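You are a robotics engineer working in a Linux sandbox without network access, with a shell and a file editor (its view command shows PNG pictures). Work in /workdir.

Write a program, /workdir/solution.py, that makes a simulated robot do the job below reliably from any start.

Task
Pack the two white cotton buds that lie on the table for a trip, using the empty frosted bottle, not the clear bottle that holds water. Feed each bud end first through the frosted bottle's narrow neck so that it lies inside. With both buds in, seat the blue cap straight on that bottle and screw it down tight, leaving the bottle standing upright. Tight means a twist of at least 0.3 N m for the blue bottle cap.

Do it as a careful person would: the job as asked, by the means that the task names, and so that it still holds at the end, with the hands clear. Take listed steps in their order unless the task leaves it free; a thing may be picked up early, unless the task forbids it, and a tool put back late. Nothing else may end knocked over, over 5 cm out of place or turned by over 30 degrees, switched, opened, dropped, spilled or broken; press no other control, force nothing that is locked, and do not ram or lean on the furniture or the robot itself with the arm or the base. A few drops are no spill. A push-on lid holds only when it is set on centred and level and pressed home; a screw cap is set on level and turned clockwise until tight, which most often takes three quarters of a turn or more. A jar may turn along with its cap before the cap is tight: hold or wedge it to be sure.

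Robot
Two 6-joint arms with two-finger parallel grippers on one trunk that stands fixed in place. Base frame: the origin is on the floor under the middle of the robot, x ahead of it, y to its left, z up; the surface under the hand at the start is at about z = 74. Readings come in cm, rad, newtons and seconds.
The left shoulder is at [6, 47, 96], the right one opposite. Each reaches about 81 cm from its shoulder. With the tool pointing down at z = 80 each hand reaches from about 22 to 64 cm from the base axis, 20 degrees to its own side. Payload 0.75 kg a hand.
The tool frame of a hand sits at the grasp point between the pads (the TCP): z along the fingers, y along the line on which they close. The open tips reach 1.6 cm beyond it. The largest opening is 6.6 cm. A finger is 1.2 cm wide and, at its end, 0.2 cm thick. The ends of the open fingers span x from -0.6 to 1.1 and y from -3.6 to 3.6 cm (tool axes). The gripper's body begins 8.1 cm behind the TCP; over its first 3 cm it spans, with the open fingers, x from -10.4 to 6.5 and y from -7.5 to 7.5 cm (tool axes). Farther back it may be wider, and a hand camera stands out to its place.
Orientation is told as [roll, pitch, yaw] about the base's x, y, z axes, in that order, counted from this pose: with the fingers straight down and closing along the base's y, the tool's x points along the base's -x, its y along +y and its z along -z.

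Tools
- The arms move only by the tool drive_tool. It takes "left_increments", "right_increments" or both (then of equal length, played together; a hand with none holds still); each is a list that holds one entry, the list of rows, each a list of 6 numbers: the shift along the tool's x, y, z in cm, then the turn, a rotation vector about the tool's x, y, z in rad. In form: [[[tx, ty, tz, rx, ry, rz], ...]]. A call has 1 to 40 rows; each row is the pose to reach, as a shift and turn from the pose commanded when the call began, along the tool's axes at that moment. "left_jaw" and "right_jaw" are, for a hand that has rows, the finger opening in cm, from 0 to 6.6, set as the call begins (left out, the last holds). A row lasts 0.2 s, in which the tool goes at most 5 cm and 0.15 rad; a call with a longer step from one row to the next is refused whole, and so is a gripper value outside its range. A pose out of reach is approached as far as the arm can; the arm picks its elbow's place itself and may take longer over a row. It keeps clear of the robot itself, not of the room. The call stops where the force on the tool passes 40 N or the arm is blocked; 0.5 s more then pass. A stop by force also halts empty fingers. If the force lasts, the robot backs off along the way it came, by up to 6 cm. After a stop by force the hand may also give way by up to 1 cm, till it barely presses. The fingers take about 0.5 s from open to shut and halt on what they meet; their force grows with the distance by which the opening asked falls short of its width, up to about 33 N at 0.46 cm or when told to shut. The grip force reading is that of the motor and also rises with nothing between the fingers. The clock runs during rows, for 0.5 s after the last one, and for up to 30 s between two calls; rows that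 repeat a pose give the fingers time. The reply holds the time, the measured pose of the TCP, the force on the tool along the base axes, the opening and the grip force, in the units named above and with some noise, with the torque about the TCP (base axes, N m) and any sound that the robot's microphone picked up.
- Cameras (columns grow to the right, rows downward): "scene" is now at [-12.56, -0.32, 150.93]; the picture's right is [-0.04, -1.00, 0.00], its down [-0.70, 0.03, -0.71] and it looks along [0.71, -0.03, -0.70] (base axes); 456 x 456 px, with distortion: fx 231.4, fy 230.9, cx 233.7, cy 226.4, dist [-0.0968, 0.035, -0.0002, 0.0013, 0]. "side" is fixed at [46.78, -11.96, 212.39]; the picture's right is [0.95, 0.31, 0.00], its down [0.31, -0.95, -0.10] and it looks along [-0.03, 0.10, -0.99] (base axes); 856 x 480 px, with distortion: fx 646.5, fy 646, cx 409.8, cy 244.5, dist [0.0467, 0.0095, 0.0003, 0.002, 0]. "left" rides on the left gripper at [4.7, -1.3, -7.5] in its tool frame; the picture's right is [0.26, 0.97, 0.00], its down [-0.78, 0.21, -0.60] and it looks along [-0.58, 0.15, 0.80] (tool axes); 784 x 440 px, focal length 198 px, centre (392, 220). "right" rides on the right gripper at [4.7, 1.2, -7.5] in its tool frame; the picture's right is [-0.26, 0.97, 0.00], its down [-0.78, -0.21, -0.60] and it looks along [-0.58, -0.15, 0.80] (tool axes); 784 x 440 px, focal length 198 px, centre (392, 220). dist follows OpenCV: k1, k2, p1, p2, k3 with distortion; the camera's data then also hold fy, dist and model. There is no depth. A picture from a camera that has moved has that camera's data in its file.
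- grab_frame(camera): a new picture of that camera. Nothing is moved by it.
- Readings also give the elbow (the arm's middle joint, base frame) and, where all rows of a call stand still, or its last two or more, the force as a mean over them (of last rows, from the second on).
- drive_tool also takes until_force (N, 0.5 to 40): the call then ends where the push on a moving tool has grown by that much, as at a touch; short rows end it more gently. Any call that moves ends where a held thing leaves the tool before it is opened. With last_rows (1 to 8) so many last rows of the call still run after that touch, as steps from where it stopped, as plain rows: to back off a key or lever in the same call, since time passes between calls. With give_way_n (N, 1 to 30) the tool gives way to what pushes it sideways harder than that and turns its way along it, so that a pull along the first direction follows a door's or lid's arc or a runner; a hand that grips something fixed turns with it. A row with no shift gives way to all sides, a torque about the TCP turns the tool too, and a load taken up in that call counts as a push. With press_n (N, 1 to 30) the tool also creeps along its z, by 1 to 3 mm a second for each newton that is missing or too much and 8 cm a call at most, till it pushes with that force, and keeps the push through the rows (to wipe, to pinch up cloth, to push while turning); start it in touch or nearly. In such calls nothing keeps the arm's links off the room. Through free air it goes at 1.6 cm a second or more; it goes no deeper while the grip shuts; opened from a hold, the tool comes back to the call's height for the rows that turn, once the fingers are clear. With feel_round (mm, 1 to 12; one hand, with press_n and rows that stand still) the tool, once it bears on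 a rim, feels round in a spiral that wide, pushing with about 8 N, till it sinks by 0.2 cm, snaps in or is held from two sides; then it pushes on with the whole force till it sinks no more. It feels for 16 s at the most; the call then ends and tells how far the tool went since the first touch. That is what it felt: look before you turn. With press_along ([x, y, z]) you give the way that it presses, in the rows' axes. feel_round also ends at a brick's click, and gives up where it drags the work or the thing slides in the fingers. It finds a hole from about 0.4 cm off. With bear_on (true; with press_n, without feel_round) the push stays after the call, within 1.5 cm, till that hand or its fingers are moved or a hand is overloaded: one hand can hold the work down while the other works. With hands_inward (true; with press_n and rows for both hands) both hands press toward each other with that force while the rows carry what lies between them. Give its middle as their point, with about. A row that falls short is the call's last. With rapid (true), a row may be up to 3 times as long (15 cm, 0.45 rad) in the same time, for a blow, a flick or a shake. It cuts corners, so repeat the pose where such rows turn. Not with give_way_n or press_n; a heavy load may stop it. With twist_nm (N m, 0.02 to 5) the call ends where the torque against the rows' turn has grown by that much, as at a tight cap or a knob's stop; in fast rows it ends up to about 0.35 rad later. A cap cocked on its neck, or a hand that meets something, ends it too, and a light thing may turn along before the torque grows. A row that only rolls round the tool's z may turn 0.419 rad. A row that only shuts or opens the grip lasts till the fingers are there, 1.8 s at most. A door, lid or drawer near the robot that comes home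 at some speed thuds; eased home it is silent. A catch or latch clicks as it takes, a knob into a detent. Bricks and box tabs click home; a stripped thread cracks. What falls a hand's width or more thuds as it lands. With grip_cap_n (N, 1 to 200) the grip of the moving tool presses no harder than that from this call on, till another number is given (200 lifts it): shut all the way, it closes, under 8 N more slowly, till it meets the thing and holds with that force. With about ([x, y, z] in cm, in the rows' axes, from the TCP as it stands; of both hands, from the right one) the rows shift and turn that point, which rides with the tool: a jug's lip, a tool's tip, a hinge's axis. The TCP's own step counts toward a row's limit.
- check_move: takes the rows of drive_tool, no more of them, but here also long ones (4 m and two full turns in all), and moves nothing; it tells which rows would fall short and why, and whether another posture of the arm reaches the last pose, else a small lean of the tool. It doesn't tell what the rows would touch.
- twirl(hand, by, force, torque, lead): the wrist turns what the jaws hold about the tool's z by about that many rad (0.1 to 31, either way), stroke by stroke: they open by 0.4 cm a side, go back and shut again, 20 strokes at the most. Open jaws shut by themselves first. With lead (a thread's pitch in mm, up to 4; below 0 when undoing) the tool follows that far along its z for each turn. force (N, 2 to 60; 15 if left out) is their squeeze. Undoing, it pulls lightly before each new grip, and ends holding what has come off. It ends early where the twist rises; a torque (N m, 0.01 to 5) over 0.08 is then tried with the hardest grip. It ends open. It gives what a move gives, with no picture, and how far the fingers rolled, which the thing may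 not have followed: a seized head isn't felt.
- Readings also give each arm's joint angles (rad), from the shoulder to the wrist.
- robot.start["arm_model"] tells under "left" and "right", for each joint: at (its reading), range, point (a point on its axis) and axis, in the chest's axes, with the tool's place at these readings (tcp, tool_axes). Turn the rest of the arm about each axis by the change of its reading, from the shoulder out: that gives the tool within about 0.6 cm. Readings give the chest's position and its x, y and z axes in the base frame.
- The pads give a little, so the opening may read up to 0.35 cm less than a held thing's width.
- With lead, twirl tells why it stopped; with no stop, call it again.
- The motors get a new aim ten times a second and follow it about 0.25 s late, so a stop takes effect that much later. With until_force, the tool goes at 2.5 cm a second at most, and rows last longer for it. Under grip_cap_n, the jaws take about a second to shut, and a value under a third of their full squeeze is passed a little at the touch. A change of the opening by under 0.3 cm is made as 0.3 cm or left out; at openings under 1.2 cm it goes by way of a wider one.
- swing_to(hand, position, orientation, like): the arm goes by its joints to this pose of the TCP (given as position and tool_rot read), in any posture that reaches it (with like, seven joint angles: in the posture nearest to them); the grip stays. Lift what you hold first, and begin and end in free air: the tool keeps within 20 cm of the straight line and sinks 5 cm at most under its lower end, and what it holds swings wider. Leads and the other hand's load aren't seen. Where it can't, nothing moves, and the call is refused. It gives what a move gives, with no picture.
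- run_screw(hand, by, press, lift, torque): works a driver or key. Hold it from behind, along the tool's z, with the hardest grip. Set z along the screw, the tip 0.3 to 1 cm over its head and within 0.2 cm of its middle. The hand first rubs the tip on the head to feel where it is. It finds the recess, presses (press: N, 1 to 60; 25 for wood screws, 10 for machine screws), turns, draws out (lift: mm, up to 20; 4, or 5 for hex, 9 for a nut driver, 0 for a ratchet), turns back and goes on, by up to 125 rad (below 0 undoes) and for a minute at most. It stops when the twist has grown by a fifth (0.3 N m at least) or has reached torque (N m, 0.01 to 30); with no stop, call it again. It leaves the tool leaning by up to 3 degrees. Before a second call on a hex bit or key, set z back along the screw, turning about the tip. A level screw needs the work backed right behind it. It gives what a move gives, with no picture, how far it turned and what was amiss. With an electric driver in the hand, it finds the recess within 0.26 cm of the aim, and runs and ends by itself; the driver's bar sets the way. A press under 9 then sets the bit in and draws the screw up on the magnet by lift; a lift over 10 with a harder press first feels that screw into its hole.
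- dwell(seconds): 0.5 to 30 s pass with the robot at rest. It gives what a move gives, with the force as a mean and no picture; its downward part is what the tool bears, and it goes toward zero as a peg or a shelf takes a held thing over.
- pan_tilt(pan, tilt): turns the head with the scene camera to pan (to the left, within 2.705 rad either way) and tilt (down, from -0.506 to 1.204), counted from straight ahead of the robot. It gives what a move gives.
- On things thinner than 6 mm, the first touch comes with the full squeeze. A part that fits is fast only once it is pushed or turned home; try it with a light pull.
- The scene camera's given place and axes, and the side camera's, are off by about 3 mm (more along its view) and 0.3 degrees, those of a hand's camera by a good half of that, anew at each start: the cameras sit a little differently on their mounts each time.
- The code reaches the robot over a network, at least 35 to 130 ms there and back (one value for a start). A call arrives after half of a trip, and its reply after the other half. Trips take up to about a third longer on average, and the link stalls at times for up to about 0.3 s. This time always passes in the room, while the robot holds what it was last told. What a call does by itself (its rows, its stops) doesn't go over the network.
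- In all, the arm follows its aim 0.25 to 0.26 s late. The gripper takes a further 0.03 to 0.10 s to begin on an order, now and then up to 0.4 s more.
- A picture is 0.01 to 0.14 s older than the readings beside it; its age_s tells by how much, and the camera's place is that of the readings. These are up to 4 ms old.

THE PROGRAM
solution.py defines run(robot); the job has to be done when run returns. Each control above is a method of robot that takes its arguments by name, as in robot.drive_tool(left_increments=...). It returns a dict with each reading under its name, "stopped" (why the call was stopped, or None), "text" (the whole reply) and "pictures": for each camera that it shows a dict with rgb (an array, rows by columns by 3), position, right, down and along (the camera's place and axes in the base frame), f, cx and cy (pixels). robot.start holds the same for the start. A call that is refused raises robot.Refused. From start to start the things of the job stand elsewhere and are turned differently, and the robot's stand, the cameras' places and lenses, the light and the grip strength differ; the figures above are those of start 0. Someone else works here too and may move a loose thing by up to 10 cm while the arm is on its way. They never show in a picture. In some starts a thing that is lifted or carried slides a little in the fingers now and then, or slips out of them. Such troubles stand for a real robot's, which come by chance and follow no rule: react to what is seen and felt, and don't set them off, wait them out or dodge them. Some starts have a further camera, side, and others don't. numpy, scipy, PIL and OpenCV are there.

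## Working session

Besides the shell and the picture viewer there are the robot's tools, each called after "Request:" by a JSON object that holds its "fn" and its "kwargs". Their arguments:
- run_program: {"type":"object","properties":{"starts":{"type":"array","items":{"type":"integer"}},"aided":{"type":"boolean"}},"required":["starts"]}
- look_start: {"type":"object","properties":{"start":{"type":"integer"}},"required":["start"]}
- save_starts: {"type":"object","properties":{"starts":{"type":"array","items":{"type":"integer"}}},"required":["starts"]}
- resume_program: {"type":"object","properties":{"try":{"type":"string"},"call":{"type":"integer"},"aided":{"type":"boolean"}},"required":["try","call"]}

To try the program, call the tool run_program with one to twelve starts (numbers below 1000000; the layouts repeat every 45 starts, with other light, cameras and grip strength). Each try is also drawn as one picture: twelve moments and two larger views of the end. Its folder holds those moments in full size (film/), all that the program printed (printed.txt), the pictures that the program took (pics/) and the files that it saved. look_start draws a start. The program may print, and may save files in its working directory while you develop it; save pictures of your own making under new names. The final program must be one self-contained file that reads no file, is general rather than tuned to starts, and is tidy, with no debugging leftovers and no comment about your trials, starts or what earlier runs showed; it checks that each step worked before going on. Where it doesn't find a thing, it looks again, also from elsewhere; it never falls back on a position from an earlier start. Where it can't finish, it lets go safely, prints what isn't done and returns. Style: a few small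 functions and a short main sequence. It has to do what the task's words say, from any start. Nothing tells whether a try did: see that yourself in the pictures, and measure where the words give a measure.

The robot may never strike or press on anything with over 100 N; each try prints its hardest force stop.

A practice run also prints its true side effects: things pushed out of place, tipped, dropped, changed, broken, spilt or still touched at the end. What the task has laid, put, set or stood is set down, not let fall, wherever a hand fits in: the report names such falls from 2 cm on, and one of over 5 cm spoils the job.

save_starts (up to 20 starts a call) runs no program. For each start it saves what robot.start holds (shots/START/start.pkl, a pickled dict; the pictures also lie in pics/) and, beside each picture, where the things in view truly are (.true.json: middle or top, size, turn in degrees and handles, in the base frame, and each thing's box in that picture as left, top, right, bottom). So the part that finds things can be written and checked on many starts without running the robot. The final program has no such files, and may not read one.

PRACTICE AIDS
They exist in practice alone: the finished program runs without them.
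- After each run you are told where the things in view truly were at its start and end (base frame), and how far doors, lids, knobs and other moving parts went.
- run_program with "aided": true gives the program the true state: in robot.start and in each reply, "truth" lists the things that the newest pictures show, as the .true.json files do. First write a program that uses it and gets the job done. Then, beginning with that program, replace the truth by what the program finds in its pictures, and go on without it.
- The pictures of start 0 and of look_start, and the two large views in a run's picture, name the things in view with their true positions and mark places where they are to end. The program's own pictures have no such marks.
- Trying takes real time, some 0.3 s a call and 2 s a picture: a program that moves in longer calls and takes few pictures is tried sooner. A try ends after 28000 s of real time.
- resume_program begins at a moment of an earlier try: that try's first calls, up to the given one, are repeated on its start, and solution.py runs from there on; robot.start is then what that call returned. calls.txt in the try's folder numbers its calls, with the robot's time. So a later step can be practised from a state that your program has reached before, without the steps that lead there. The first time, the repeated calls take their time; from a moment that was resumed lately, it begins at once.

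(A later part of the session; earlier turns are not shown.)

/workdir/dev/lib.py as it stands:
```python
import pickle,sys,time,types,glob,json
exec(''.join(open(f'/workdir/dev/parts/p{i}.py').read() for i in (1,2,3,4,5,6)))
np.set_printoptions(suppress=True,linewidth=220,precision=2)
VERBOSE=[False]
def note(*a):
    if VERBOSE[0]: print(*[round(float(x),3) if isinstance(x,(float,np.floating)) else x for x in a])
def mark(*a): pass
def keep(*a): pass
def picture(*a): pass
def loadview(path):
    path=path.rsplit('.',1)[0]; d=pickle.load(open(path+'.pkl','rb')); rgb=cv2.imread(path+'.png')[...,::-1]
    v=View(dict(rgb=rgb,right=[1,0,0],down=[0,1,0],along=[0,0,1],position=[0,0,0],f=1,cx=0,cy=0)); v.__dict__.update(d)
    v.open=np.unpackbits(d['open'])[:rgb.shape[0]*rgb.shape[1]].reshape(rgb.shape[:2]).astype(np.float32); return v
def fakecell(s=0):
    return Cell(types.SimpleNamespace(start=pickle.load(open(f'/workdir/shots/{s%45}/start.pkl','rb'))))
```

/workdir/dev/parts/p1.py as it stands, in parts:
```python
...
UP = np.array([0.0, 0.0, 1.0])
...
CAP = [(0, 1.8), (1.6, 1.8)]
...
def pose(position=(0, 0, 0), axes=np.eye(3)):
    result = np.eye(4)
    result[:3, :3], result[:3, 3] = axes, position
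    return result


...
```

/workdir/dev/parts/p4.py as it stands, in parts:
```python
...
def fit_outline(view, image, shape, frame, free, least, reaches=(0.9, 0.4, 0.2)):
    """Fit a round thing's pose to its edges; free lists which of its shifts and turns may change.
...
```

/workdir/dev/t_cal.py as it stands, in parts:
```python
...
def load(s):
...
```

Request:
{"fn": "run_program", "kwargs": {"starts": [16,1,25,8,40,4,21,20,24,42,36,2], "aided": true}}

```text
start 16: the program ran to its end; ended at 230 s after 125 calls; force stops 0; side effects: frosted bottle was pushed out of place; picture: runs/011_start16/film.png
truly, at the start (base frame, cm): cotton bud middle [54.4, -2.8, 74.2], turned -171.0 degrees; frosted bottle middle [68.6, -17.0, 82.1], turned 150.0 degrees; cotton bud middle [59.1, 4.9, 74.2], turned -5.0 degrees
truly, at the end (base frame, cm): cotton bud middle [54.4, -2.8, 74.2], turned -171.0 degrees; frosted bottle middle [38.0, -4.6, 82.1], turned 177.0 degrees; cotton bud middle [59.1, 4.9, 74.2], turned -5.0 degrees; battery middle [50.5, -56.0, 74.5], turned 90.0 degrees; battery middle [53.0, -56.0, 74.5], turned -100.0 degrees; used battery box middle [48.0, -65.5, 76.2], turned -180.0 degrees
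truly, parts that move: wipe pack lid turns from 0 (shut) to 150 (open) degrees: -0 at the start, -0 to -0 on the way, -0 at the end
the hand could not be brought over the thing to pick
the hand could not be brought over the thing to pick
the hand could not be brought over the thing to pick
the hand could not be brought over the thing to pick
the hand could not be brought over the thing to pick
Not done: packing the first bud, packing the second bud, screwing the cap on

start 1: the program ran to its end; ended at 279 s after 153 calls; force stops 0; side effects: none; picture: runs/011_start1/film.png
truly, at the start (base frame, cm): cotton bud middle [54.5, -0.5, 74.2], turned 122.0 degrees; frosted bottle middle [49.0, -9.7, 82.1], turned -31.0 degrees; cotton bud middle [58.2, 8.7, 74.2], turned -145.0 degrees; blue bottle cap middle [53.4, -18.0, 74.8], turned -180.0 degrees
truly, at the end (base frame, cm): cotton bud middle [54.5, -0.5, 74.2], turned 122.0 degrees; frosted bottle middle [45.5, -13.7, 82.1], turned -32.0 degrees; cotton bud middle [63.1, -0.8, 74.2], turned -53.0 degrees; battery middle [50.5, -56.0, 74.5], turned 90.0 degrees; battery middle [53.0, -56.0, 74.5], turned -100.0 degrees; used battery box middle [48.0, -65.5, 76.2], turned -180.0 degrees
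truly, parts that move: wipe pack lid turns from 0 (shut) to 150 (open) degrees: -0 at the start, -0 to -0 on the way, -0 at the end
the fingers did not shut on the bud
the hand could not be brought over the thing to pick
the hand could not be brought over the thing to pick
the hand could not be brought over the thing to pick
the hand could not be brought over the thing to pick
Not done: packing the first bud, packing the second bud, screwing the cap on

start 25: the program ran to its end; ended at 444 s after 257 calls; force stops 0; side effects: none; picture: runs/011_start25/film.png
truly, at the start (base frame, cm): cotton bud middle [61.1, 10.1, 74.2], turned 114.0 degrees; frosted bottle middle [61.0, -10.7, 82.1], turned 139.0 degrees; cotton bud middle [51.6, 21.8, 74.2], turned -72.0 degrees
truly, at the end (base frame, cm): cotton bud middle [37.6, -3.7, 77.1], turned 98.0 degrees; frosted bottle middle [37.6, -3.7, 82.1], turned 158.0 degrees; cotton bud middle [36.4, -3.3, 77.9], turned -25.0 degrees; battery middle [50.5, -51.0, 74.5], turned 90.0 degrees; used battery box middle [48.0, -60.5, 76.2], turned -180.0 degrees; battery middle [53.0, -51.0, 74.5], turned -100.0 degrees
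truly, parts that move: wipe pack lid turns from 0 (shut) to 150 (open) degrees: -0 at the start, -0 to -0 on the way, -0 at the end
the left arm fell short: stopped in row 8 (left hand): the held thing left the tool
Both buds are in the bottle and the cap is tight.

start 8: the program ran to its end; ended at 459 s after 266 calls; force stops 0; side effects: none; picture: runs/011_start8/film.png
truly, at the start (base frame, cm): cotton bud middle [25.9, 6.7, 74.2], turned 94.0 degrees; frosted bottle middle [30.9, -9.2, 82.1], turned 81.0 degrees; cotton bud middle [31.8, 16.2, 74.2], turned 89.0 degrees; blue bottle cap middle [27.6, -23.0, 74.8], turned 180.0 degrees; white bottle cap middle [52.6, -8.0, 74.8], turned 180.0 degrees
truly, at the end (base frame, cm): cotton bud middle [42.6, -16.7, 77.2], turned -139.0 degrees; frosted bottle middle [42.4, -16.6, 82.1], turned 30.0 degrees; cotton bud middle [42.9, -17.1, 77.2], turned -138.0 degrees; blue bottle cap middle [42.4, -16.6, 89.9], turned 11.0 degrees
truly, parts that move: wipe pack lid turns from 0 (shut) to 150 (open) degrees: -0 at the start, -0 to -0 on the way, -0 at the end
the left arm fell short: out of reach
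the hand could not be brought over the thing to pick
the hand could not be brought over the thing to pick
the hand could not be brought over the thing to pick
the hand could not be brought over the thing to pick
Not done: screwing the cap on

start 40: the program ran to its end; ended at 127 s after 97 calls; force stops 0; side effects: none; picture: runs/011_start40/film.png
truly, at the start (base frame, cm): cotton bud middle [47.9, 13.4, 74.2], turned 85.0 degrees; frosted bottle middle [30.0, 13.1, 82.1], turned 30.0 degrees; cotton bud middle [45.0, 35.7, 74.2], turned -39.0 degrees; blue bottle cap middle [35.0, -2.0, 74.8], turned -180.0 degrees
truly, at the end (base frame, cm): cotton bud middle [47.9, 13.4, 74.2], turned 85.0 degrees; frosted bottle middle [30.0, 13.1, 82.1], turned 30.0 degrees; cotton bud middle [45.0, 35.7, 74.2], turned -39.0 degrees; battery middle [50.5, -56.0, 74.5], turned 90.0 degrees; battery middle [53.0, -56.0, 74.5], turned -100.0 degrees; used battery box middle [48.0, -65.5, 76.2], turned -180.0 degrees
truly, parts that move: wipe pack lid turns from 0 (shut) to 150 (open) degrees: -0 at the start, -0 to -0 on the way, -0 at the end
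drive_tool was refused: row 11 steps farther than a row can; nothing moved
drive_tool was refused: row 11 steps farther than a row can; nothing moved
drive_tool was refused: row 11 steps farther than a row can; nothing moved
drive_tool was refused: row 11 steps farther than a row can; nothing moved
drive_tool was refused: row 11 steps farther than a row can; nothing moved
Not done: packing the first bud, packing the second bud, screwing the cap on

start 4: the program ran to its end; ended at 383 s after 226 calls; force stops 0; side effects: none; picture: runs/011_start4/film.png
truly, at the start (base frame, cm): cotton bud middle [46.2, 15.2, 74.2], turned 118.0 degrees; frosted bottle middle [40.0, -15.4, 82.1], turned 55.0 degrees; cotton bud middle [30.8, 20.7, 74.2], turned 158.0 degrees; blue bottle cap middle [31.2, -13.0, 74.8], turned -180.0 degrees
truly, at the end (base frame, cm): cotton bud middle [34.3, 0.4, 77.2], turned 69.0 degrees; frosted bottle middle [34.0, 0.4, 82.1], turned 31.0 degrees; cotton bud middle [33.3, -0.7, 77.9], turned 65.0 degrees; used battery box middle [53.0, -60.5, 76.2], turned -180.0 degrees; battery middle [55.5, -51.0, 74.5], turned 90.0 degrees; battery middle [58.0, -51.0, 74.5], turned -100.0 degrees
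truly, parts that move: wipe pack lid turns from 0 (shut) to 150 (open) degrees: -0 at the start, -0 to -0 on the way, -0 at the end
Both buds are in the bottle and the cap is tight.

start 21: the program ran to its end; ended at 664 s after 389 calls; force stops 0; side effects: none; picture: runs/011_start21/film.png
truly, at the start (base frame, cm): cotton bud middle [53.7, 15.6, 74.2], turned -88.0 degrees; frosted bottle middle [46.5, 2.4, 82.1], turned 2.0 degrees; cotton bud middle [47.2, 28.6, 74.2], turned -152.0 degrees; blue bottle cap middle [40.0, 1.0, 74.8], turned -180.0 degrees
truly, at the end (base frame, cm): cotton bud middle [43.2, -14.8, 78.0], turned 138.0 degrees; frosted bottle middle [42.4, -13.6, 82.1], turned -12.0 degrees; cotton bud middle [43.5, -14.4, 77.9], turned -47.0 degrees; blue bottle cap middle [42.4, -13.6, 89.9], turned 29.0 degrees; used battery box middle [53.0, -60.5, 76.2], turned -180.0 degrees; battery middle [55.5, -51.0, 74.5], turned 90.0 degrees
truly, parts that move: wipe pack lid turns from 0 (shut) to 150 (open) degrees: -0 at the start, -0 to -0 on the way, -0 at the end
the left arm fell short: stopped in row 6 (left hand): the held thing left the tool
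the left arm fell short: out of reach
the hand could not be brought over the thing to pick
the hand could not be brought over the thing to pick
the hand could not be brought over the thing to pick
the hand could not be brought over the thing to pick
Not done: screwing the cap on

start 20: the program ran to its end; ended at 766 s after 594 calls; force stops 0; side effects: none; picture: runs/011_start20/film.png
truly, at the start (base frame, cm): cotton bud middle [47.3, 7.5, 74.2], turned 172.0 degrees; frosted bottle middle [38.7, 5.5, 82.1], turned 6.0 degrees; cotton bud middle [35.3, 22.0, 74.2], turned -18.0 degrees; blue bottle cap middle [40.8, -13.0, 74.8], turned -180.0 degrees
truly, at the end (base frame, cm): cotton bud middle [34.2, 0.5, 77.1], turned 124.0 degrees; frosted bottle middle [34.2, 0.5, 82.1], turned -26.0 degrees; cotton bud middle [32.8, 1.6, 78.0], turned 108.0 degrees; battery middle [50.5, -51.0, 74.5], turned 90.0 degrees; used battery box middle [48.0, -60.5, 76.2], turned -180.0 degrees; battery middle [53.0, -51.0, 74.5], turned -100.0 degrees
truly, parts that move: wipe pack lid turns from 0 (shut) to 150 (open) degrees: -0 at the start, -0 to -0 on the way, -0 at the end
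Both buds are in the bottle and the cap is tight.

start 24: the program ran to its end; ended at 708 s after 361 calls; force stops 0; side effects: none; picture: runs/011_start24/film.png
truly, at the start (base frame, cm): cotton bud middle [29.2, -15.0, 74.2], turned -148.0 degrees; frosted bottle middle [43.8, -21.7, 82.1], turned 158.0 degrees; cotton bud middle [44.8, 8.1, 74.2], turned -71.0 degrees; blue bottle cap middle [35.0, -27.1, 74.8], turned 180.0 degrees; wipe pack lid middle [64.5, 36.5, 79.0], turned to -0.0 degrees (shut 0.0, open 150.0)
truly, at the end (base frame, cm): cotton bud middle [45.5, -9.1, 77.9], turned 27.0 degrees; frosted bottle middle [44.6, -9.8, 82.1], turned 168.0 degrees; cotton bud middle [44.8, -11.0, 77.9], turned 123.0 degrees; battery middle [50.5, -56.0, 74.5], turned 90.0 degrees; blue bottle cap middle [35.5, -26.9, 74.8], turned -173.0 degrees; battery middle [53.0, -56.0, 74.5], turned -100.0 degrees; used battery box middle [48.0, -65.5, 76.2], turned 180.0 degrees
truly, parts that move: wipe pack lid turns from 0 (shut) to 150 (open) degrees: -0 at the start, -0 to -0 on the way, -0 at the end
the right arm fell short: stopped in row 12 (right hand): the held thing left the tool
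the bottle has been moved
the bottle has been moved
the bottle has been moved
the bottle has been moved
the bottle has been moved
Not done: screwing the cap on

start 42: the program ran to its end; ended at 113 s after 67 calls; force stops 0; side effects: none; picture: runs/011_start42/film.png
truly, at the start (base frame, cm): cotton bud middle [40.0, -7.3, 74.2], turned -125.0 degrees; frosted bottle middle [31.5, -13.9, 82.1], turned 6.0 degrees; cotton bud middle [25.3, 1.0, 74.2], turned 158.0 degrees; blue bottle cap middle [35.0, -31.2, 74.8], turned -180.0 degrees; wipe pack lid middle [64.5, 36.5, 79.0], turned to -0.0 degrees (shut 0.0, open 150.0); wet wipe pack middle [64.5, 36.5, 76.6], turned 112.0 degrees; battery middle [50.5, -56.0, 74.5], turned 90.0 degrees; battery middle [53.0, -56.0, 74.5], turned -100.0 degrees
truly, at the end (base frame, cm): cotton bud middle [40.0, -7.3, 74.2], turned -125.0 degrees; frosted bottle middle [31.5, -13.9, 82.1], turned 6.0 degrees; cotton bud middle [25.3, 1.0, 74.2], turned 158.0 degrees; blue bottle cap middle [35.0, -31.2, 74.8], turned -180.0 degrees; white bottle cap middle [60.0, -16.2, 74.8], turned -180.0 degrees; battery middle [50.5, -56.0, 74.5], turned 90.0 degrees; battery middle [53.0, -56.0, 74.5], turned -100.0 degrees; drying cloth middle [67.9, -42.2, 74.1], its own corners [[78.5, -26.3, 74.2], [52.9, -31.3, 74.5], [57.7, -57.2, 74.1], [83.2, -52.1, 74.3]], 100% lying open
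truly, parts that move: wipe pack lid turns from 0 (shut) to 150 (open) degrees: -0 at the start, -0 to -0 on the way, -0 at the end
the right arm fell short: out of reach
the right arm fell short: out of reach
e 414, in park
    self.rise()
    ~~~~~~~~~^^
  File "solution.py", line 384, in rise
    self.line(self.above(self.pose), 2.5, jaw)
    ~~~~~~~~~^^^^^^^^^^^^^^^^^^^^^^^^^^^^^^^^^
  File "solution.py", line 353, in line
    self.drive(rows[i:i + 40], jaw)
    ~~~~~~~~~~^^^^^^^^^^^^^^^^^^^^^
  File "solution.py", line 299, in drive
    raise Trouble(f"the {self.name} arm fell short: {(reply['stopped'] or 'out of reach').split(';')[0]}")
<run_path>.Trouble: the right arm fell short: out of reach

start 36: the program ran to its end; ended at 400 s after 234 calls; force stops 0; side effects: none; picture: runs/011_start36/film.png
truly, at the start (base frame, cm): cotton bud middle [34.9, 12.2, 74.2], turned 84.0 degrees; frosted bottle middle [51.4, 10.3, 82.1], turned 87.0 degrees; cotton bud middle [33.5, 35.3, 74.2], turned 24.0 degrees; blue bottle cap middle [40.0, -1.4, 74.8], turned 180.0 degrees
truly, at the end (base frame, cm): cotton bud middle [43.4, -15.9, 77.9], turned -134.0 degrees; frosted bottle middle [42.5, -16.8, 82.1], turned 76.0 degrees; cotton bud middle [42.3, -16.7, 77.2], turned 72.0 degrees; blue bottle cap middle [42.5, -16.8, 89.9], turned 28.0 degrees; white bottle cap middle [65.0, 13.6, 74.8], turned 180.0 degrees; battery middle [55.5, -56.0, 74.5], turned 90.0 degrees
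truly, parts that move: wipe pack lid turns from 0 (shut) to 150 (open) degrees: -0 at the start, -0 to -0 on the way, -0 at the end
the left arm fell short: stopped in row 24 (left hand): the held thing left the tool
the left arm fell short: out of reach
et_go(cell)
    ~~~~~~^^^^^^
  File "solution.py", line 1171, in let_go
    arm.park()
    ~~~~~~~~^^
  File "solution.py", line 416, in park
    self.line(rest)
    ~~~~~~~~~^^^^^^
  File "solution.py", line 353, in line
    self.drive(rows[i:i + 40], jaw)
    ~~~~~~~~~~^^^^^^^^^^^^^^^^^^^^^
  File "solution.py", line 299, in drive
    raise Trouble(f"the {self.name} arm fell short: {(reply['stopped'] or 'out of reach').split(';')[0]}")
<run_path>.Trouble: the left arm fell short: out of reach

start 2: the program ran to its end; ended at 337 s after 201 calls; force stops 2, the hardest at 40 N; side effects: none; picture: runs/011_start2/film.png
truly, at the start (base frame, cm): cotton bud middle [42.1, 10.6, 74.2], turned 109.0 degrees; frosted bottle middle [54.3, 4.9, 82.1], turned -162.0 degrees; cotton bud middle [63.4, 27.8, 74.2], turned -83.0 degrees; blue bottle cap middle [49.7, -8.0, 74.8], turned -180.0 degrees
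truly, at the end (base frame, cm): cotton bud middle [34.4, -2.1, 77.9], turned -93.0 degrees; frosted bottle middle [34.4, -3.3, 82.1], turned -151.0 degrees; cotton bud middle [34.1, -3.4, 77.2], turned -75.0 degrees; blue bottle cap middle [49.9, -8.0, 74.8], turned 179.0 degrees; drying cloth middle [67.9, -32.2, 74.1], its own corners [[78.5, -16.3, 74.2], [52.9, -21.3, 74.5], [57.7, -47.2, 74.1], [83.2, -42.1, 74.3]], 100% lying open; battery middle [50.5, -46.0, 74.5], turned 90.0 degrees; battery middle [53.0, -46.0, 74.5], turned -100.0 degrees; toothpick tray middle [79.0, -13.5, 74.4], turned -160.0 degrees; white bottle cap middle [74.7, 7.0, 74.8], turned -180.0 degrees
truly, parts that move: wipe pack lid turns from 0 (shut) to 150 (open) degrees: -0 at the start, -0 to -0 on the way, -0 at the end
the right arm fell short: stopped in row 4 (right hand): the force on the tool passed its limit at 40 N (the readings are from after the stop)
 let_go(cell)
    ~~~~~~^^^^^^
  File "solution.py", line 1171, in let_go
    arm.park()
    ~~~~~~~~^^
  File "solution.py", line 417, in park
    self.swing(rest)
    ~~~~~~~~~~^^^^^^
  File "solution.py", line 330, in swing
    raise Trouble(f"the {self.name} arm was stopped: {reply['stopped']}")
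<run_path>.Trouble: the right arm was stopped: stopped (right hand): the force on the tool passed its limit at 40 N (the readings are from after the stop); the commanded pose is now the measured one
```

```bash
cd /workdir/dev; echo == 16; ./lg 011_start16 'TROUBLE|>>|place|bud\?|line|view' 150 | sed -n '/place/,$p' | sed -e 's/cap \[[^]]*\] y-180.0//' | sed -n '9,26p'; echo == 1;  ./lg 011_start1 'TROUBLE|>>|place|bud\?|bud grasp|on table|pinched' 150 | head -16
```

```text
== 16
 92.0 #64 line right [ 69.15 -16.76 85.51] err [-0.06 -0.05 -0.16] 0.005 q [ 0.42 0.93 1.33 0.03 -0.41 -0.02]
 98.8 #65 line right [38.5 -4.5 85.51] err [ 0.09 0.09 -0.03] 0.006 q [ 0.89 0.59 2.12 0.04 -0.86 -0.04]
 98.8 #66 view 022_scene  bud [54.4, -2.8] bud [59.1, 4.9] bottle [38.1, -4.6, 84.1] t1 y178.0
 101.1 #67 line right [38.5 -4.5 83.76] err [-0.05 0. -0.22] 0.005 q [ 0.9 0.65 2.11 0.04 -0.91 -0.04]
 105.5 #69 line right [34.58 -9.41 85.18] err [ 0.03 0.05 -0.06] 0.006 q [ 0.9 0.52 2.36 0.04 -1.02 -0.03]
 108.3 #70 line right [ 34.61 -9.37 103. ] err [-0.11 0. 0.04] 0.004 q [ 0.9 -0.06 2.29 0.04 -0.37 -0.04]
 113.0 #71 line right [ 34. -47. 112.] err [-0.12 -0.12 -0.05] 0.007 q [-0.03 -0.23 1.63 0.04 1.78 -0.06]
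 113.8 #73 view 023_scene bud [54.4, -2.8] bud [59.1, 4.9] bottle [38.0, -4.6, 82.1] y177.0
 120.5 #74 line right [ 50.15 -5.59 103. ] err [-0.27 0.31 -0.11] 0.006 q [0.71 0.49 1.09 0.14 1. 2.93]
 123.9 #75 line right [52.36 -3.56 82. ] err [ 0.14 -0.02 0.24] 0.005 q [0.7 0.81 1.25 0.21 0.52 2.83]
 125.0 #77 view 024_right  bud [54.4, -2.8] bud [59.1, 4.9] bottle [38.0, -4.6, 82.1] y177.0
 125.0 #77 bud? [59.57 5.26 74.23] [-1. 0.09 0. ] 0.59 7.65
 125.0 #77 bud? [53.27 -2.83 74.23] [0.99 0.14 0. ] 0.447 4.65
 125.0 #77 bud? [53.25 -2.84 74.23] [0.99 0.14 0. ] 0.418 4.65
 125.0 #77 bud? [40.22 5.9 74.23] [-0.87 0.49 0. ] 0.179 4.35
 125.0 #77 TROUBLE the hand could not be brought over the thing to pick
 130.5 #79 line right [ 50.95 -4.98 103. ] err [ 0.02 -0.16 -0.16] 0.007 q [0.7 0.53 1.03 0.14 1.02 2.92]
 135.0 #82 view 025_scene bud [54.4, -2.8] bud [59.1, 4.9] bottle [38.0, -4.6, 82.1] y177.0
== 1
 49.7 #44 bud? [57.91 9.17 74.23] [0.82 0.57 0. ] 0.269 7.75
 49.7 #44 bud? [59.44 46.37 74.23] [0.88 0.48 0. ] 0.245 6.85
 49.7 #44 bud? [54.31 0.04 74.23] [-0.53 0.85 0. ] 0.213 7.5
 49.7 #45 bud? [57.92 9.17 74.23] [0.83 0.56 0. ] 0.271 7.75
 49.7 #45 bud? [59.46 46.38 74.23] [0.88 0.48 0. ] 0.228 6.8
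 49.7 #45 bud? [54.29 0.05 74.23] [-0.53 0.85 0. ] 0.209 7.55
 66.1 #49 place [ 45. -13. 74.] 0.26 7.5 4.498
 118.3 #76 bud? [57.75 9.19 74.23] [0.82 0.57 0. ] 0.83 7.55
 118.3 #76 bud? [54.14 14.83 74.23] [-0.47 0.88 0. ] 0.2 9.4
 122.1 #79 bud? [57.77 9.18 74.23] [0.81 0.58 0. ] 0.69 7.45
 122.1 #79 bud? [51.83 -7.7 74.23] [0.18 0.98 0. ] 0.195 5.3
 122.1 #79 bud grasp left [55.62 8.22 75.45] [ 0.94 -0.08 0.34] [ 0.34 -0.03 -0.94]
 124.6 #80 on table [ 0.11 -0.1 0.05] [-22.3, 18.9, 9.0]
 126.3 #81 pinched [ 0.17 -0.16 0.06] 0.0 23.5
 126.3 #81 TROUBLE the fingers did not shut on the bud
 136.1 #87 bud? [59.46 46.37 74.23] [0.87 0.48 0. ] 0.236 6.75
```

```bash
cd /workdir/dev; for r in 8 21 36; do echo == $r; ./lc 011_start$r | grep -B3 -m1 'TROUBLE' | cut -c1-250; done; echo == 42; ./lg 011_start42 'TROUBLE|>>|line' 230 | head -9; echo == 2;  ./lc 011_start2 | grep -v settle | grep -B7 -m1 'TROUBLE' | cut -c1-200; echo == 40; ./lg 011_start40 'TROUBLE|line' 200 | head -5
```

```text
== 8
 342.1 #204 line left [ 39.37 -11.13 84.12] err [ 0.08 -0.06 0.85] 0.02 q [ 1.06 0.92 1.51 -0.01 -0.78 -0.04]
 344.9 #205 line left [ 39.46 -11.19 103. ] err [-0.25 0.16 1.06] 0.028 q [ 1.07 0.52 1.53 0.03 -0.41 -0.09]
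 346.8 #206 >> drive_tool None ["left hand out of reach, approached as far as the arm can: row 7 (row 7: the arm can't take that pose from this posture; short by 1.7 cm and 0.052 rad)"]
 346.8 #206 TROUBLE the left arm fell short: out of reach
== 21
 427.8 #246 line left [43.74 -8.49 84.59] err [ 0.21 -0.15 1.01] 0.022 q [ 0.99 0.92 1.49 -0.04 -0.73 0.01]
 430.4 #247 line left [ 43.94 -8.63 103. ] err [-0.13 -0.02 1.24] 0.021 q [ 0.99 0.54 1.49 -0.04 -0.37 0. ]
 432.2 #248 >> drive_tool None ["left hand out of reach, approached as far as the arm can: row 6 (row 6: the arm can't take that pose from this posture; short by 0.7 cm and 0.017 rad)"]
 432.2 #248 TROUBLE the left arm fell short: out of reach
== 36
 391.4 #229 line left [ 39.43 -11.64 84.4 ] err [ 0.05 -0.1 0.94] 0.027 q [ 1.04 0.92 1.49 0.04 -0.74 -0.06]
 394.2 #230 line left [ 39.47 -11.74 103. ] err [-0.48 -0.12 1.23] 0.033 q [ 1.06 0.53 1.49 0.08 -0.38 -0.12]
 396.1 #231 >> drive_tool None ["left hand out of reach, approached as far as the arm can: row 6 (row 6: the arm can't take that pose from this posture; short by 0.5 cm and 0.017 rad)"]
 396.1 #231 TROUBLE the left arm fell short: out of reach
== 42
 68.4 #47 line right [ 26.05 -21.08 99.3 ] err [-0.07 -0. 0.01] 0.009 q [ 0.94 -0.23 2.06 -0.05 1.07 -0.03]
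 75.0 #50 line right [ 31.65 -20.29 103. ] err [ 0.05 -0.04 -0.09] 0.009 q [ 0.3 -0.09 2.32 1.48 1.21 -2.21]
 80.5 #51 >> drive_tool None ["right hand out of reach, approached as far as the arm can: row 24 (row 24: the arm can't take that pose from this posture; short by 1.9 cm and 0.122 rad)"]
 80.5 #51 TROUBLE the right arm fell short: out of reach
 84.5 #53 line right [ 33.04 -21.44 103. ] err [-0.03 -0.2 -0.44] 0.016 q [ 0.77 -0.39 2.29 -0.01 0.44 -1.01]
 89.5 #54 line right [ 33.99 -47. 112. ] err [ 0.24 -0.36 -0.32] 0.013 q [ 0.02 -0.23 1.63 -0.06 1.76 -0.03]
 98.4 #61 line right [ 26.04 -21.08 99.3 ] err [-0.04 -0.21 -0.09] 0.005 q [ 0.93 -0.23 2.07 -0.05 1.07 -0.03]
 104.9 #64 line right [ 31.65 -20.27 103. ] err [-0.07 -0.07 -0.04] 0.008 q [ 0.3 -0.1 2.33 1.48 1.2 -2.22]
 110.3 #65 >> drive_tool None ["right hand out of reach, approached as far as the arm can: row 24 (row 24: the arm can't take that pose from this posture; short by 1.9 cm and 0.122 rad)"]
== 2
 304.7 #185 view 050_right cap [49.7, -8.0, 74.8] y-180.0 bottle [34.4, -3.3, 82.1] y-151.0
 304.7 #185 cap? [49.31 -7.82 74. ] 1.0 [49.7 -8.04 74. ] 1.0 0.241
 307.0 #186 line right [49.71 -8.02 76.05] err [-0.11 -0.01 -0.05] 0.004 q [ 0.76 1.07 0.82 -0.03 1.2 -0.01]
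 318.7 #193 cap grip 3.48 13.3 [-0.09 -0.02 0.16]
 320.9 #194 line right [49.71 -8.02 80. ] err [-0.06 0.14 -0.07] 0.005 q [ 0.76 1. 0.81 -0.03 1.26 -0.02]
 324.1 #195 line right [ 46.71 -10.6 103. ] err [-0.02 -0.2 0.09] 0.006 q [ 0.75 0.76 0.49 -0.03 1.82 -0.01]
 325.3 #196 >> drive_tool stopped in row 4 (right hand): the force on the tool passed its limit at 40 N (the readings are from after the stop)]
 325.3 #196 TROUBLE the right arm fell short: stopped in row 4 (right hand): the force on the tool passed its limit at 40 N (the readings are from after the stop)
== 40
 64.4 #47 line right [26.39 4.51 99.3 ] err [-0.03 -0.09 -0.31] 0.004 q [ 1.19 0.54 1.05 0.01 1.29 -0. ]
 65.4 #50 TROUBLE drive_tool was refused: row 11 steps farther than a row can; nothing moved
 78.3 #58 line right [26.4 4.51 99.3 ] err [-0.24 0.08 -0.2 ] 0.009 q [1.2 0.54 1.03 0.01 1.31 0.01]
 79.3 #61 TROUBLE drive_tool was refused: row 11 steps farther than a row can; nothing moved
 92.3 #69 line right [26.39 4.5 99.3 ] err [ 0.09 -0.02 -0.24] 0.007 q [ 1.19 0.54 1.03 0.01 1.31 -0. ]
```

```bash
cd /workdir/dev; for r in 20 25 4 8 21 36; do echo == $r; ./lc 011_start$r 'held cap|pressed|felt|stroke|twist' 100 | awk '/twist/{n++; s=s" "$4"/"$5; next} {if(n){print "  twist",n,substr(s,1,70),"...",substr(s,length(s)-50); n=0; s=""} print}' | cut -c1-170; done; ./lc 011_start24 'check' | head -3; python sheet.py 011_start16 024:192,0,592,330 011_start24/$(grep -B1 -m1 'check \[\]' ../runs/011_start24/log.txt | grep -o 'view [0-9]*' | cut -c6-):130,100,400,330,1.5
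```

```text
== 20
 318.2 #187 held cap [ 0.23 -0.06 0.28] 0.364
 338.2 #199 pressed [ 0.01 0.12 -0.06] [-2.5, -3.7, 6.1]
 347.1 #202 felt [ 0.2 0.15 -0.93] [4.0, 6.7, 4.0]
  twist 163  -2.018/-0.01 -1.998/0.03 -1.972/0.05 -1.941/0.02 -1.906/0.06 -1.88/0. ... 717/0.04 2.745/0.07 2.78/0.07 2.808/0.03 2.829/0.09
 512.1 #369 stroke False 0.737 2.862 [-0.25, 0.03, 0.04]
  twist 97  -0.033/-0.01 -0.01/0.01 0.019/0.01 0.052/0.02 0.075/0.2 0.108/0.02 0. ... 19/0.04 2.744/0.04 2.784/0.05 2.812/0.05 2.845/0.06
 618.8 #473 stroke False 0.903 2.869 [-0.19, 0.33, 0.04]
  twist 70  0.771/-0.13 0.791/-0.01 0.813/0.02 0.845/0.02 0.88/0.03 0.908/0.04 0. ... .71/0.02 2.744/0.04 2.763/0.14 2.798/0.0 2.829/0.08
 698.9 #550 stroke False 1.094 2.857 [0.18, -0.21, 0.12]
  twist 22  2.25/-0.35 2.251/-0.06 2.255/0.38 2.274/0.54 2.306/0.5 2.328/0.6 2.37 ... 09/0.42 2.735/0.44 2.761/0.58 2.786/0.56 2.815/0.64
 736.1 #578 stroke True 1.629 2.815 [0.3, 0.04, 0.64]
== 25
 383.6 #225 held cap [ 0. -0.13 0.47] 0.559
 396.0 #231 pressed [ 0.39 0.19 -0.71] [1.1, -0.7, 5.0]
  twist 7  1.927/-0.39 1.93/-0.03 1.937/0.27 1.955/0.48 1.984/0.5 2.012/0.54 2.0 ... 937/0.27 1.955/0.48 1.984/0.5 2.012/0.54 2.039/0.62
 413.4 #241 stroke True 1.017 2.039 [-0.04, -0.23, 0.62]
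== 4
 296.5 #177 held cap [ 0.11 -0.08 0.23] 0.37
 316.9 #189 pressed [-0.06 0.15 0.11] [-3.1, -4.9, 9.0]
 327.7 #192 felt [ 0.46 0.39 -1.61] [13.7, 19.5, 9.5]
  twist 15  1.726/-0.27 1.731/0.08 1.737/0.41 1.766/0.43 1.792/0.49 1.84/0.2 1.86 ... 72/0.54 2.004/0.49 2.026/0.53 2.061/0.54 2.087/0.62
 353.2 #210 stroke True 2.028 2.087 [-0.34, 0.05, 0.62]
== 8
 289.1 #170 held cap [-0.17 -0.06 0.4 ] 0.473
 308.7 #182 pressed [ 0.24 0.15 -0.75] [-6.3, -4.0, 8.3]
  twist 10  1.897/-0.46 1.895/-0.16 1.902/0.26 1.92/0.49 1.95/0.45 1.977/0.53 2.0 ... 977/0.53 2.007/0.55 2.037/0.56 2.063/0.6 2.094/0.61
 328.2 #195 stroke True 1.024 2.094 [0.12, -0.01, 0.61]
== 21
 374.6 #213 held cap [-0.11 0.01 0.25] 0.536
 386.5 #219 pressed [ 0.54 -0. -0.93] [1.7, -0.2, 9.1]
  twist 15  1.894/-0.49 1.895/-0.08 1.902/0.27 1.925/0.46 1.95/0.49 1.997/0.27 2. ... 31/0.47 2.162/0.52 2.187/0.51 2.217/0.59 2.243/0.62
 413.2 #237 stroke True 1.187 2.243 [-0.05, 0.14, 0.62]
== 36
 345.1 #203 held cap [0.01 0.05 0.27] 0.491
 360.6 #212 pressed [ 0.34 0.05 -0.93] [5.5, 3.2, 11.6]
  twist 5  1.925/-0.49 1.927/-0.26 1.934/0.16 1.946/0.51 1.969/0.65 ... /-0.49 1.927/-0.26 1.934/0.16 1.946/0.51 1.969/0.65
 377.4 #220 stroke True 1.165 1.969 [-0.12, -0.13, 0.65]
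 344.0 #198 check [(array([-0.3, 0.3, 0. ]), np.float64(0.9094153642654419))]
 348.3 #201 check [(array([ 2.1, -0.3, 0. ]), np.float64(0.9266669154167175)), (array([-0.3, 0.3, 0. ]), np.float64(0.8801771402359009))]
 429.7 #238 check [(array([-0.3, 0.3, 0. ]), np.float64(0.9066229462623596))]Traceback (most recent call last):
  File "/workdir/dev/sheet.py", line 10, in <module>
    f=sorted(glob.glob(f'{r}/v/{int(tag):03d}_*.png'))[0]; im=cv2.imread(f); name=os.path.basename(f)[:-4]
                                ~~~^^^^^
ValueError: invalid literal for int() with base 10: ''
```

```bash
cd /workdir/dev; for r in 20 4 25 8; do ./lc 011_start$r 'cap grip|held cap|ring|view' | grep -B2 -A1 -E 'held cap' | grep -v settle| cut -c1-150; ./lc 011_start$r 'cap grip'|head -1; done > /tmp/o.txt; cat /tmp/o.txt; T() { grep -B2 -m1 'held cap' ../runs/011_start$1/log.txt | grep -o 'view [0-9]*' | cut -c6-; }; python sheet.py 011_start16 024:242,0,542,330 011_start20/+$(T 20):320,10,470,250,2 011_start4/+$(T 4):320,10,470,250,2 011_start25/+$(T 25):320,10,470,250,2 011_start24/$(grep -B1 -m1 '2.1, -0.3' ../runs/011_start24/log.txt | grep -o 'view [0-9]*' | cut -c6-):200,130,340,290,2.4
```

```text
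 318.2 #187 view 049_right cap [29.3, -0.1, 95.5] y23.0 bottle [34.4, -1.8, 82.2] t1 y7.0
 318.2 #187 ring [34.18 -2.09 74. ] 0.084 [34.17 -2.04 74. ] 0.747
 318.2 #187 held cap [ 0.23 -0.06 0.28] 0.364
 332.2 #197 view 050_right cap [34.2, -2.1, 91.6] y23.0 bottle [34.5, -1.9, 82.2] t1 y7.0
 275.0 #166 cap grip 3.42 15.5 [-0.21 -0.02 -0.16]
 296.5 #177 view 050_right cap [29.2, 0.2, 95.1] t2 y50.0 bottle [34.5, -1.6, 82.2] y69.0
 296.5 #177 ring [34.83 -2.3 74. ] 0.066 [34.79 -2.23 74. ] 0.736
 296.5 #177 held cap [ 0.11 -0.08 0.23] 0.37
 310.6 #187 view 051_right cap [34.5, -1.6, 91.4] t2 y49.0 bottle [34.5, -1.7, 82.2] y69.0
 254.5 #157 cap grip 3.43 14.0 [-0.08 -0.07 -0.15]
 383.6 #225 view 056_right cap [33.2, -2.0, 95.3] y-35.0 bottle [37.7, -4.1, 82.2] y158.0
 383.6 #225 ring [37.7 -4.17 74. ] 0.076 [37.71 -4.16 74. ] 0.857
 383.6 #225 held cap [ 0. -0.13 0.47] 0.559
 389.6 #229 view 057_right cap [37.6, -4.2, 91.2] y-35.0 bottle [37.7, -4.2, 82.2] y158.0
 344.4 #206 cap grip 3.48 12.4 [-0.14 0.04 -0.23]
 289.1 #170 view 049_right cap [38.2, -13.8, 95.2] y-91.0 bottle [42.4, -17.0, 82.1] y32.0
 289.1 #170 ring [ 42.45 -17.17 74. ] 0.077 [ 42.45 -17.15 74. ] 0.846
 289.1 #170 held cap [-0.17 -0.06 0.4 ] 0.473
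 302.9 #180 view 050_right cap [42.2, -17.0, 91.1] y-91.0 bottle [42.4, -17.0, 82.1] y32.0
 254.8 #153 cap grip 3.43 15.7 [ 0.01 -0.13 -0.12]
```

View /tmp/a.png

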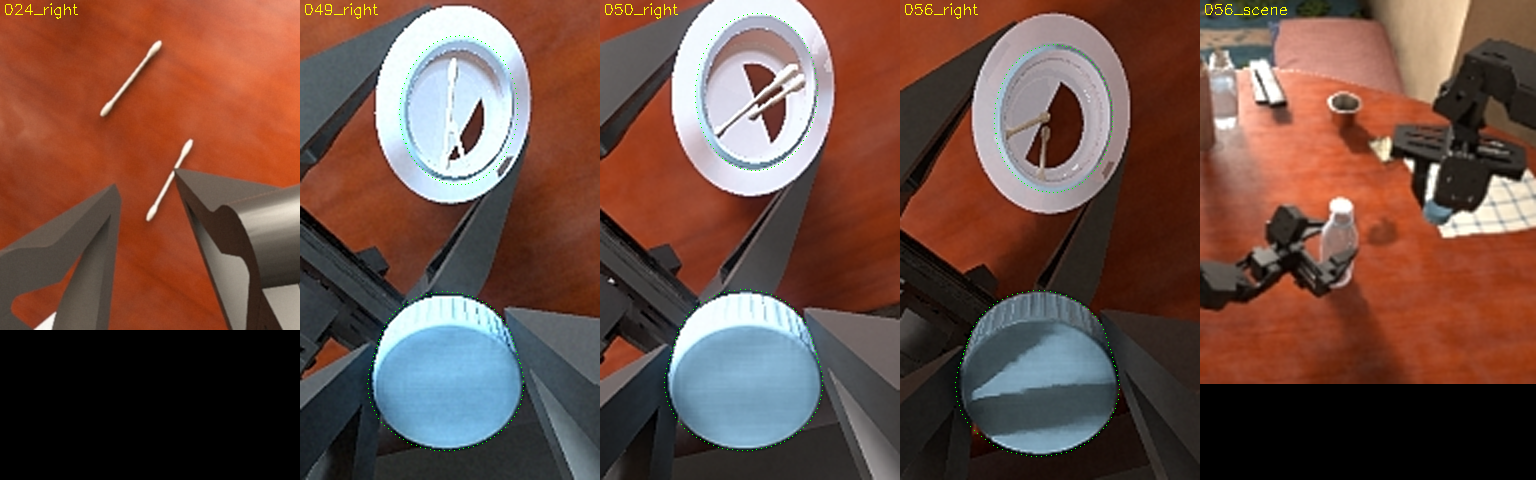

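```bash
cd /workdir/dev; cat > t_force.py <<'E'
import glob,pickle,numpy as np
np.set_printoptions(suppress=True,precision=2,linewidth=200)
R=[];Z={}
for r in sorted(glob.glob('/workdir/runs/01[01]*')+glob.glob('/workdir/runs/009*')):
    for n,k,p in pickle.load(open(r+'/log.pkl','rb')):
        if n not in('drive_tool','swing_to'): continue
        for h in('left','right'):
            if k.get('hand')==h or h+'_increments' in k:
                q=p[h+'_joint angles']; R.append((q[3],np.linalg.norm(p[h+'_wrist_force']),p[h+'_position'][2]))
                if h=='right' and p['right_position'][2]>97 and abs(p['right_tool_rot'][0])+abs(p['right_tool_rot'][1])<.2: Z.setdefault(r.split('_')[-1],[]).append(abs(p['right_wrist_torque'][2]))
R=np.array(R)
for a,b in zip([.3,.55,.65,.75,.85,.95,1.1,1.4,1.8],[.55,.65,.75,.85,.95,1.1,1.4,1.8,3]):
    f=R[(R[:,0]>a)&(R[:,0]<=b),1]; print(a,b,len(f),np.percentile(f,[50,90,100]) if len(f) else '')
print({k[5:]:round(float(np.percentile(v,90)),2) for k,v in Z.items()})
E
python t_force.py; cat > t_fin.py <<'E'
from lib import *
import re
for r in ('011_start25','011_start4','011_start20','010_start27','010_start33','010_start0','010_start12'):
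    L=open(f'/workdir/runs/{r}/log.txt').read()
    tag=re.findall(r'view (\d+_right)',L)[-1]; v=loadview(f'/workdir/runs/{r}/v/{tag}.png')
    p=np.array(re.findall(r'\[([^\]]*)\]',[l for l in L.split('\n') if 'bottle?' in l][-1])[1].split(),float)
    T={x['name']:x for x in v.truth}; c=T.get('blue bottle cap',{})
    fr,sh=fit_outline(v,np.maximum(v.blue,-.4),CAP,pose(p+15.1*UP),[0,1,2],0.1,(0.6,0.3))
    fr2,sh2=fit_outline(v,v.blue,CAP,pose(p+15.1*UP),[2],0.1,(0.6,0.3))
    print(r,tag,c.get('centre'),c.get('tilt'),c.get('foot_top_z'),fr[:3,3]-p,round(sh,2),fr2[2,3]-74,round(sh2,2))
E
OMP_NUM_THREADS=1 python t_fin.py
```

```text
0.3 0.55 52 [30.76 34.89 36.46]
0.55 0.65 76 [32.33 35.09 37.57]
0.65 0.75 79 [29.03 34.33 37.2 ]
0.75 0.85 45 [25.01 33.53 37.76]
0.85 0.95 118 [15.86 27.32 30.72]
0.95 1.1 631 [10.86 24.1  31.02]
1.1 1.4 465 [14.3  24.33 29.49]
1.4 1.8 996 [11.59 16.85 25.53]
1.8 3 679 [10.91 16.36 24.34]
{'0': 0.06, '12': 0.06, '27': 0.06, '33': 0.06, '1': 0.05, '16': 0.08, '2': 0.08, '20': 0.09, '21': 0.07, '24': 0.06, '25': 0.05, '36': 0.08, '4': 0.06, '40': 0.05, '42': 0.04, '8': 0.06}
011_start25 060_right [37.6, -3.7, 89.9] 0 [89.1, 90.7] [-0.13 -0.19 15.14] 0.86 15.006016831539085 0.97
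011_start4 055_right [34.0, 0.4, 89.9] 0 [89.1, 90.7] [ 0.11  0.17 14.86] 0.75 14.993769792618423 0.98
011_start20 057_right [34.2, 0.5, 89.9] 0 [89.1, 90.7] [-0.15 -0.29 15.09] 0.99 14.848819755222664 0.98
010_start27 062_right [46.5, -14.1, 89.9] 0 [89.1, 90.7] [-0.15 -0.13 15.17] 0.78 15.047728034245878 0.9
010_start33 065_right [47.0, -11.9, 89.9] 0 [89.1, 90.7] [ 0.04  0.03 14.9 ] 0.87 15.059922762032613 0.98
010_start0 069_right [33.6, -5.6, 89.8] 0 [89.0, 90.6] [-0.29 -0.41 15.47] 0.8 15.065130761211009 0.96
010_start12 062_right [34.2, -1.3, 89.9] 0 [89.1, 90.7] [-0.17 -0.19 14.79] 0.84 14.631597514032336 0.91
```

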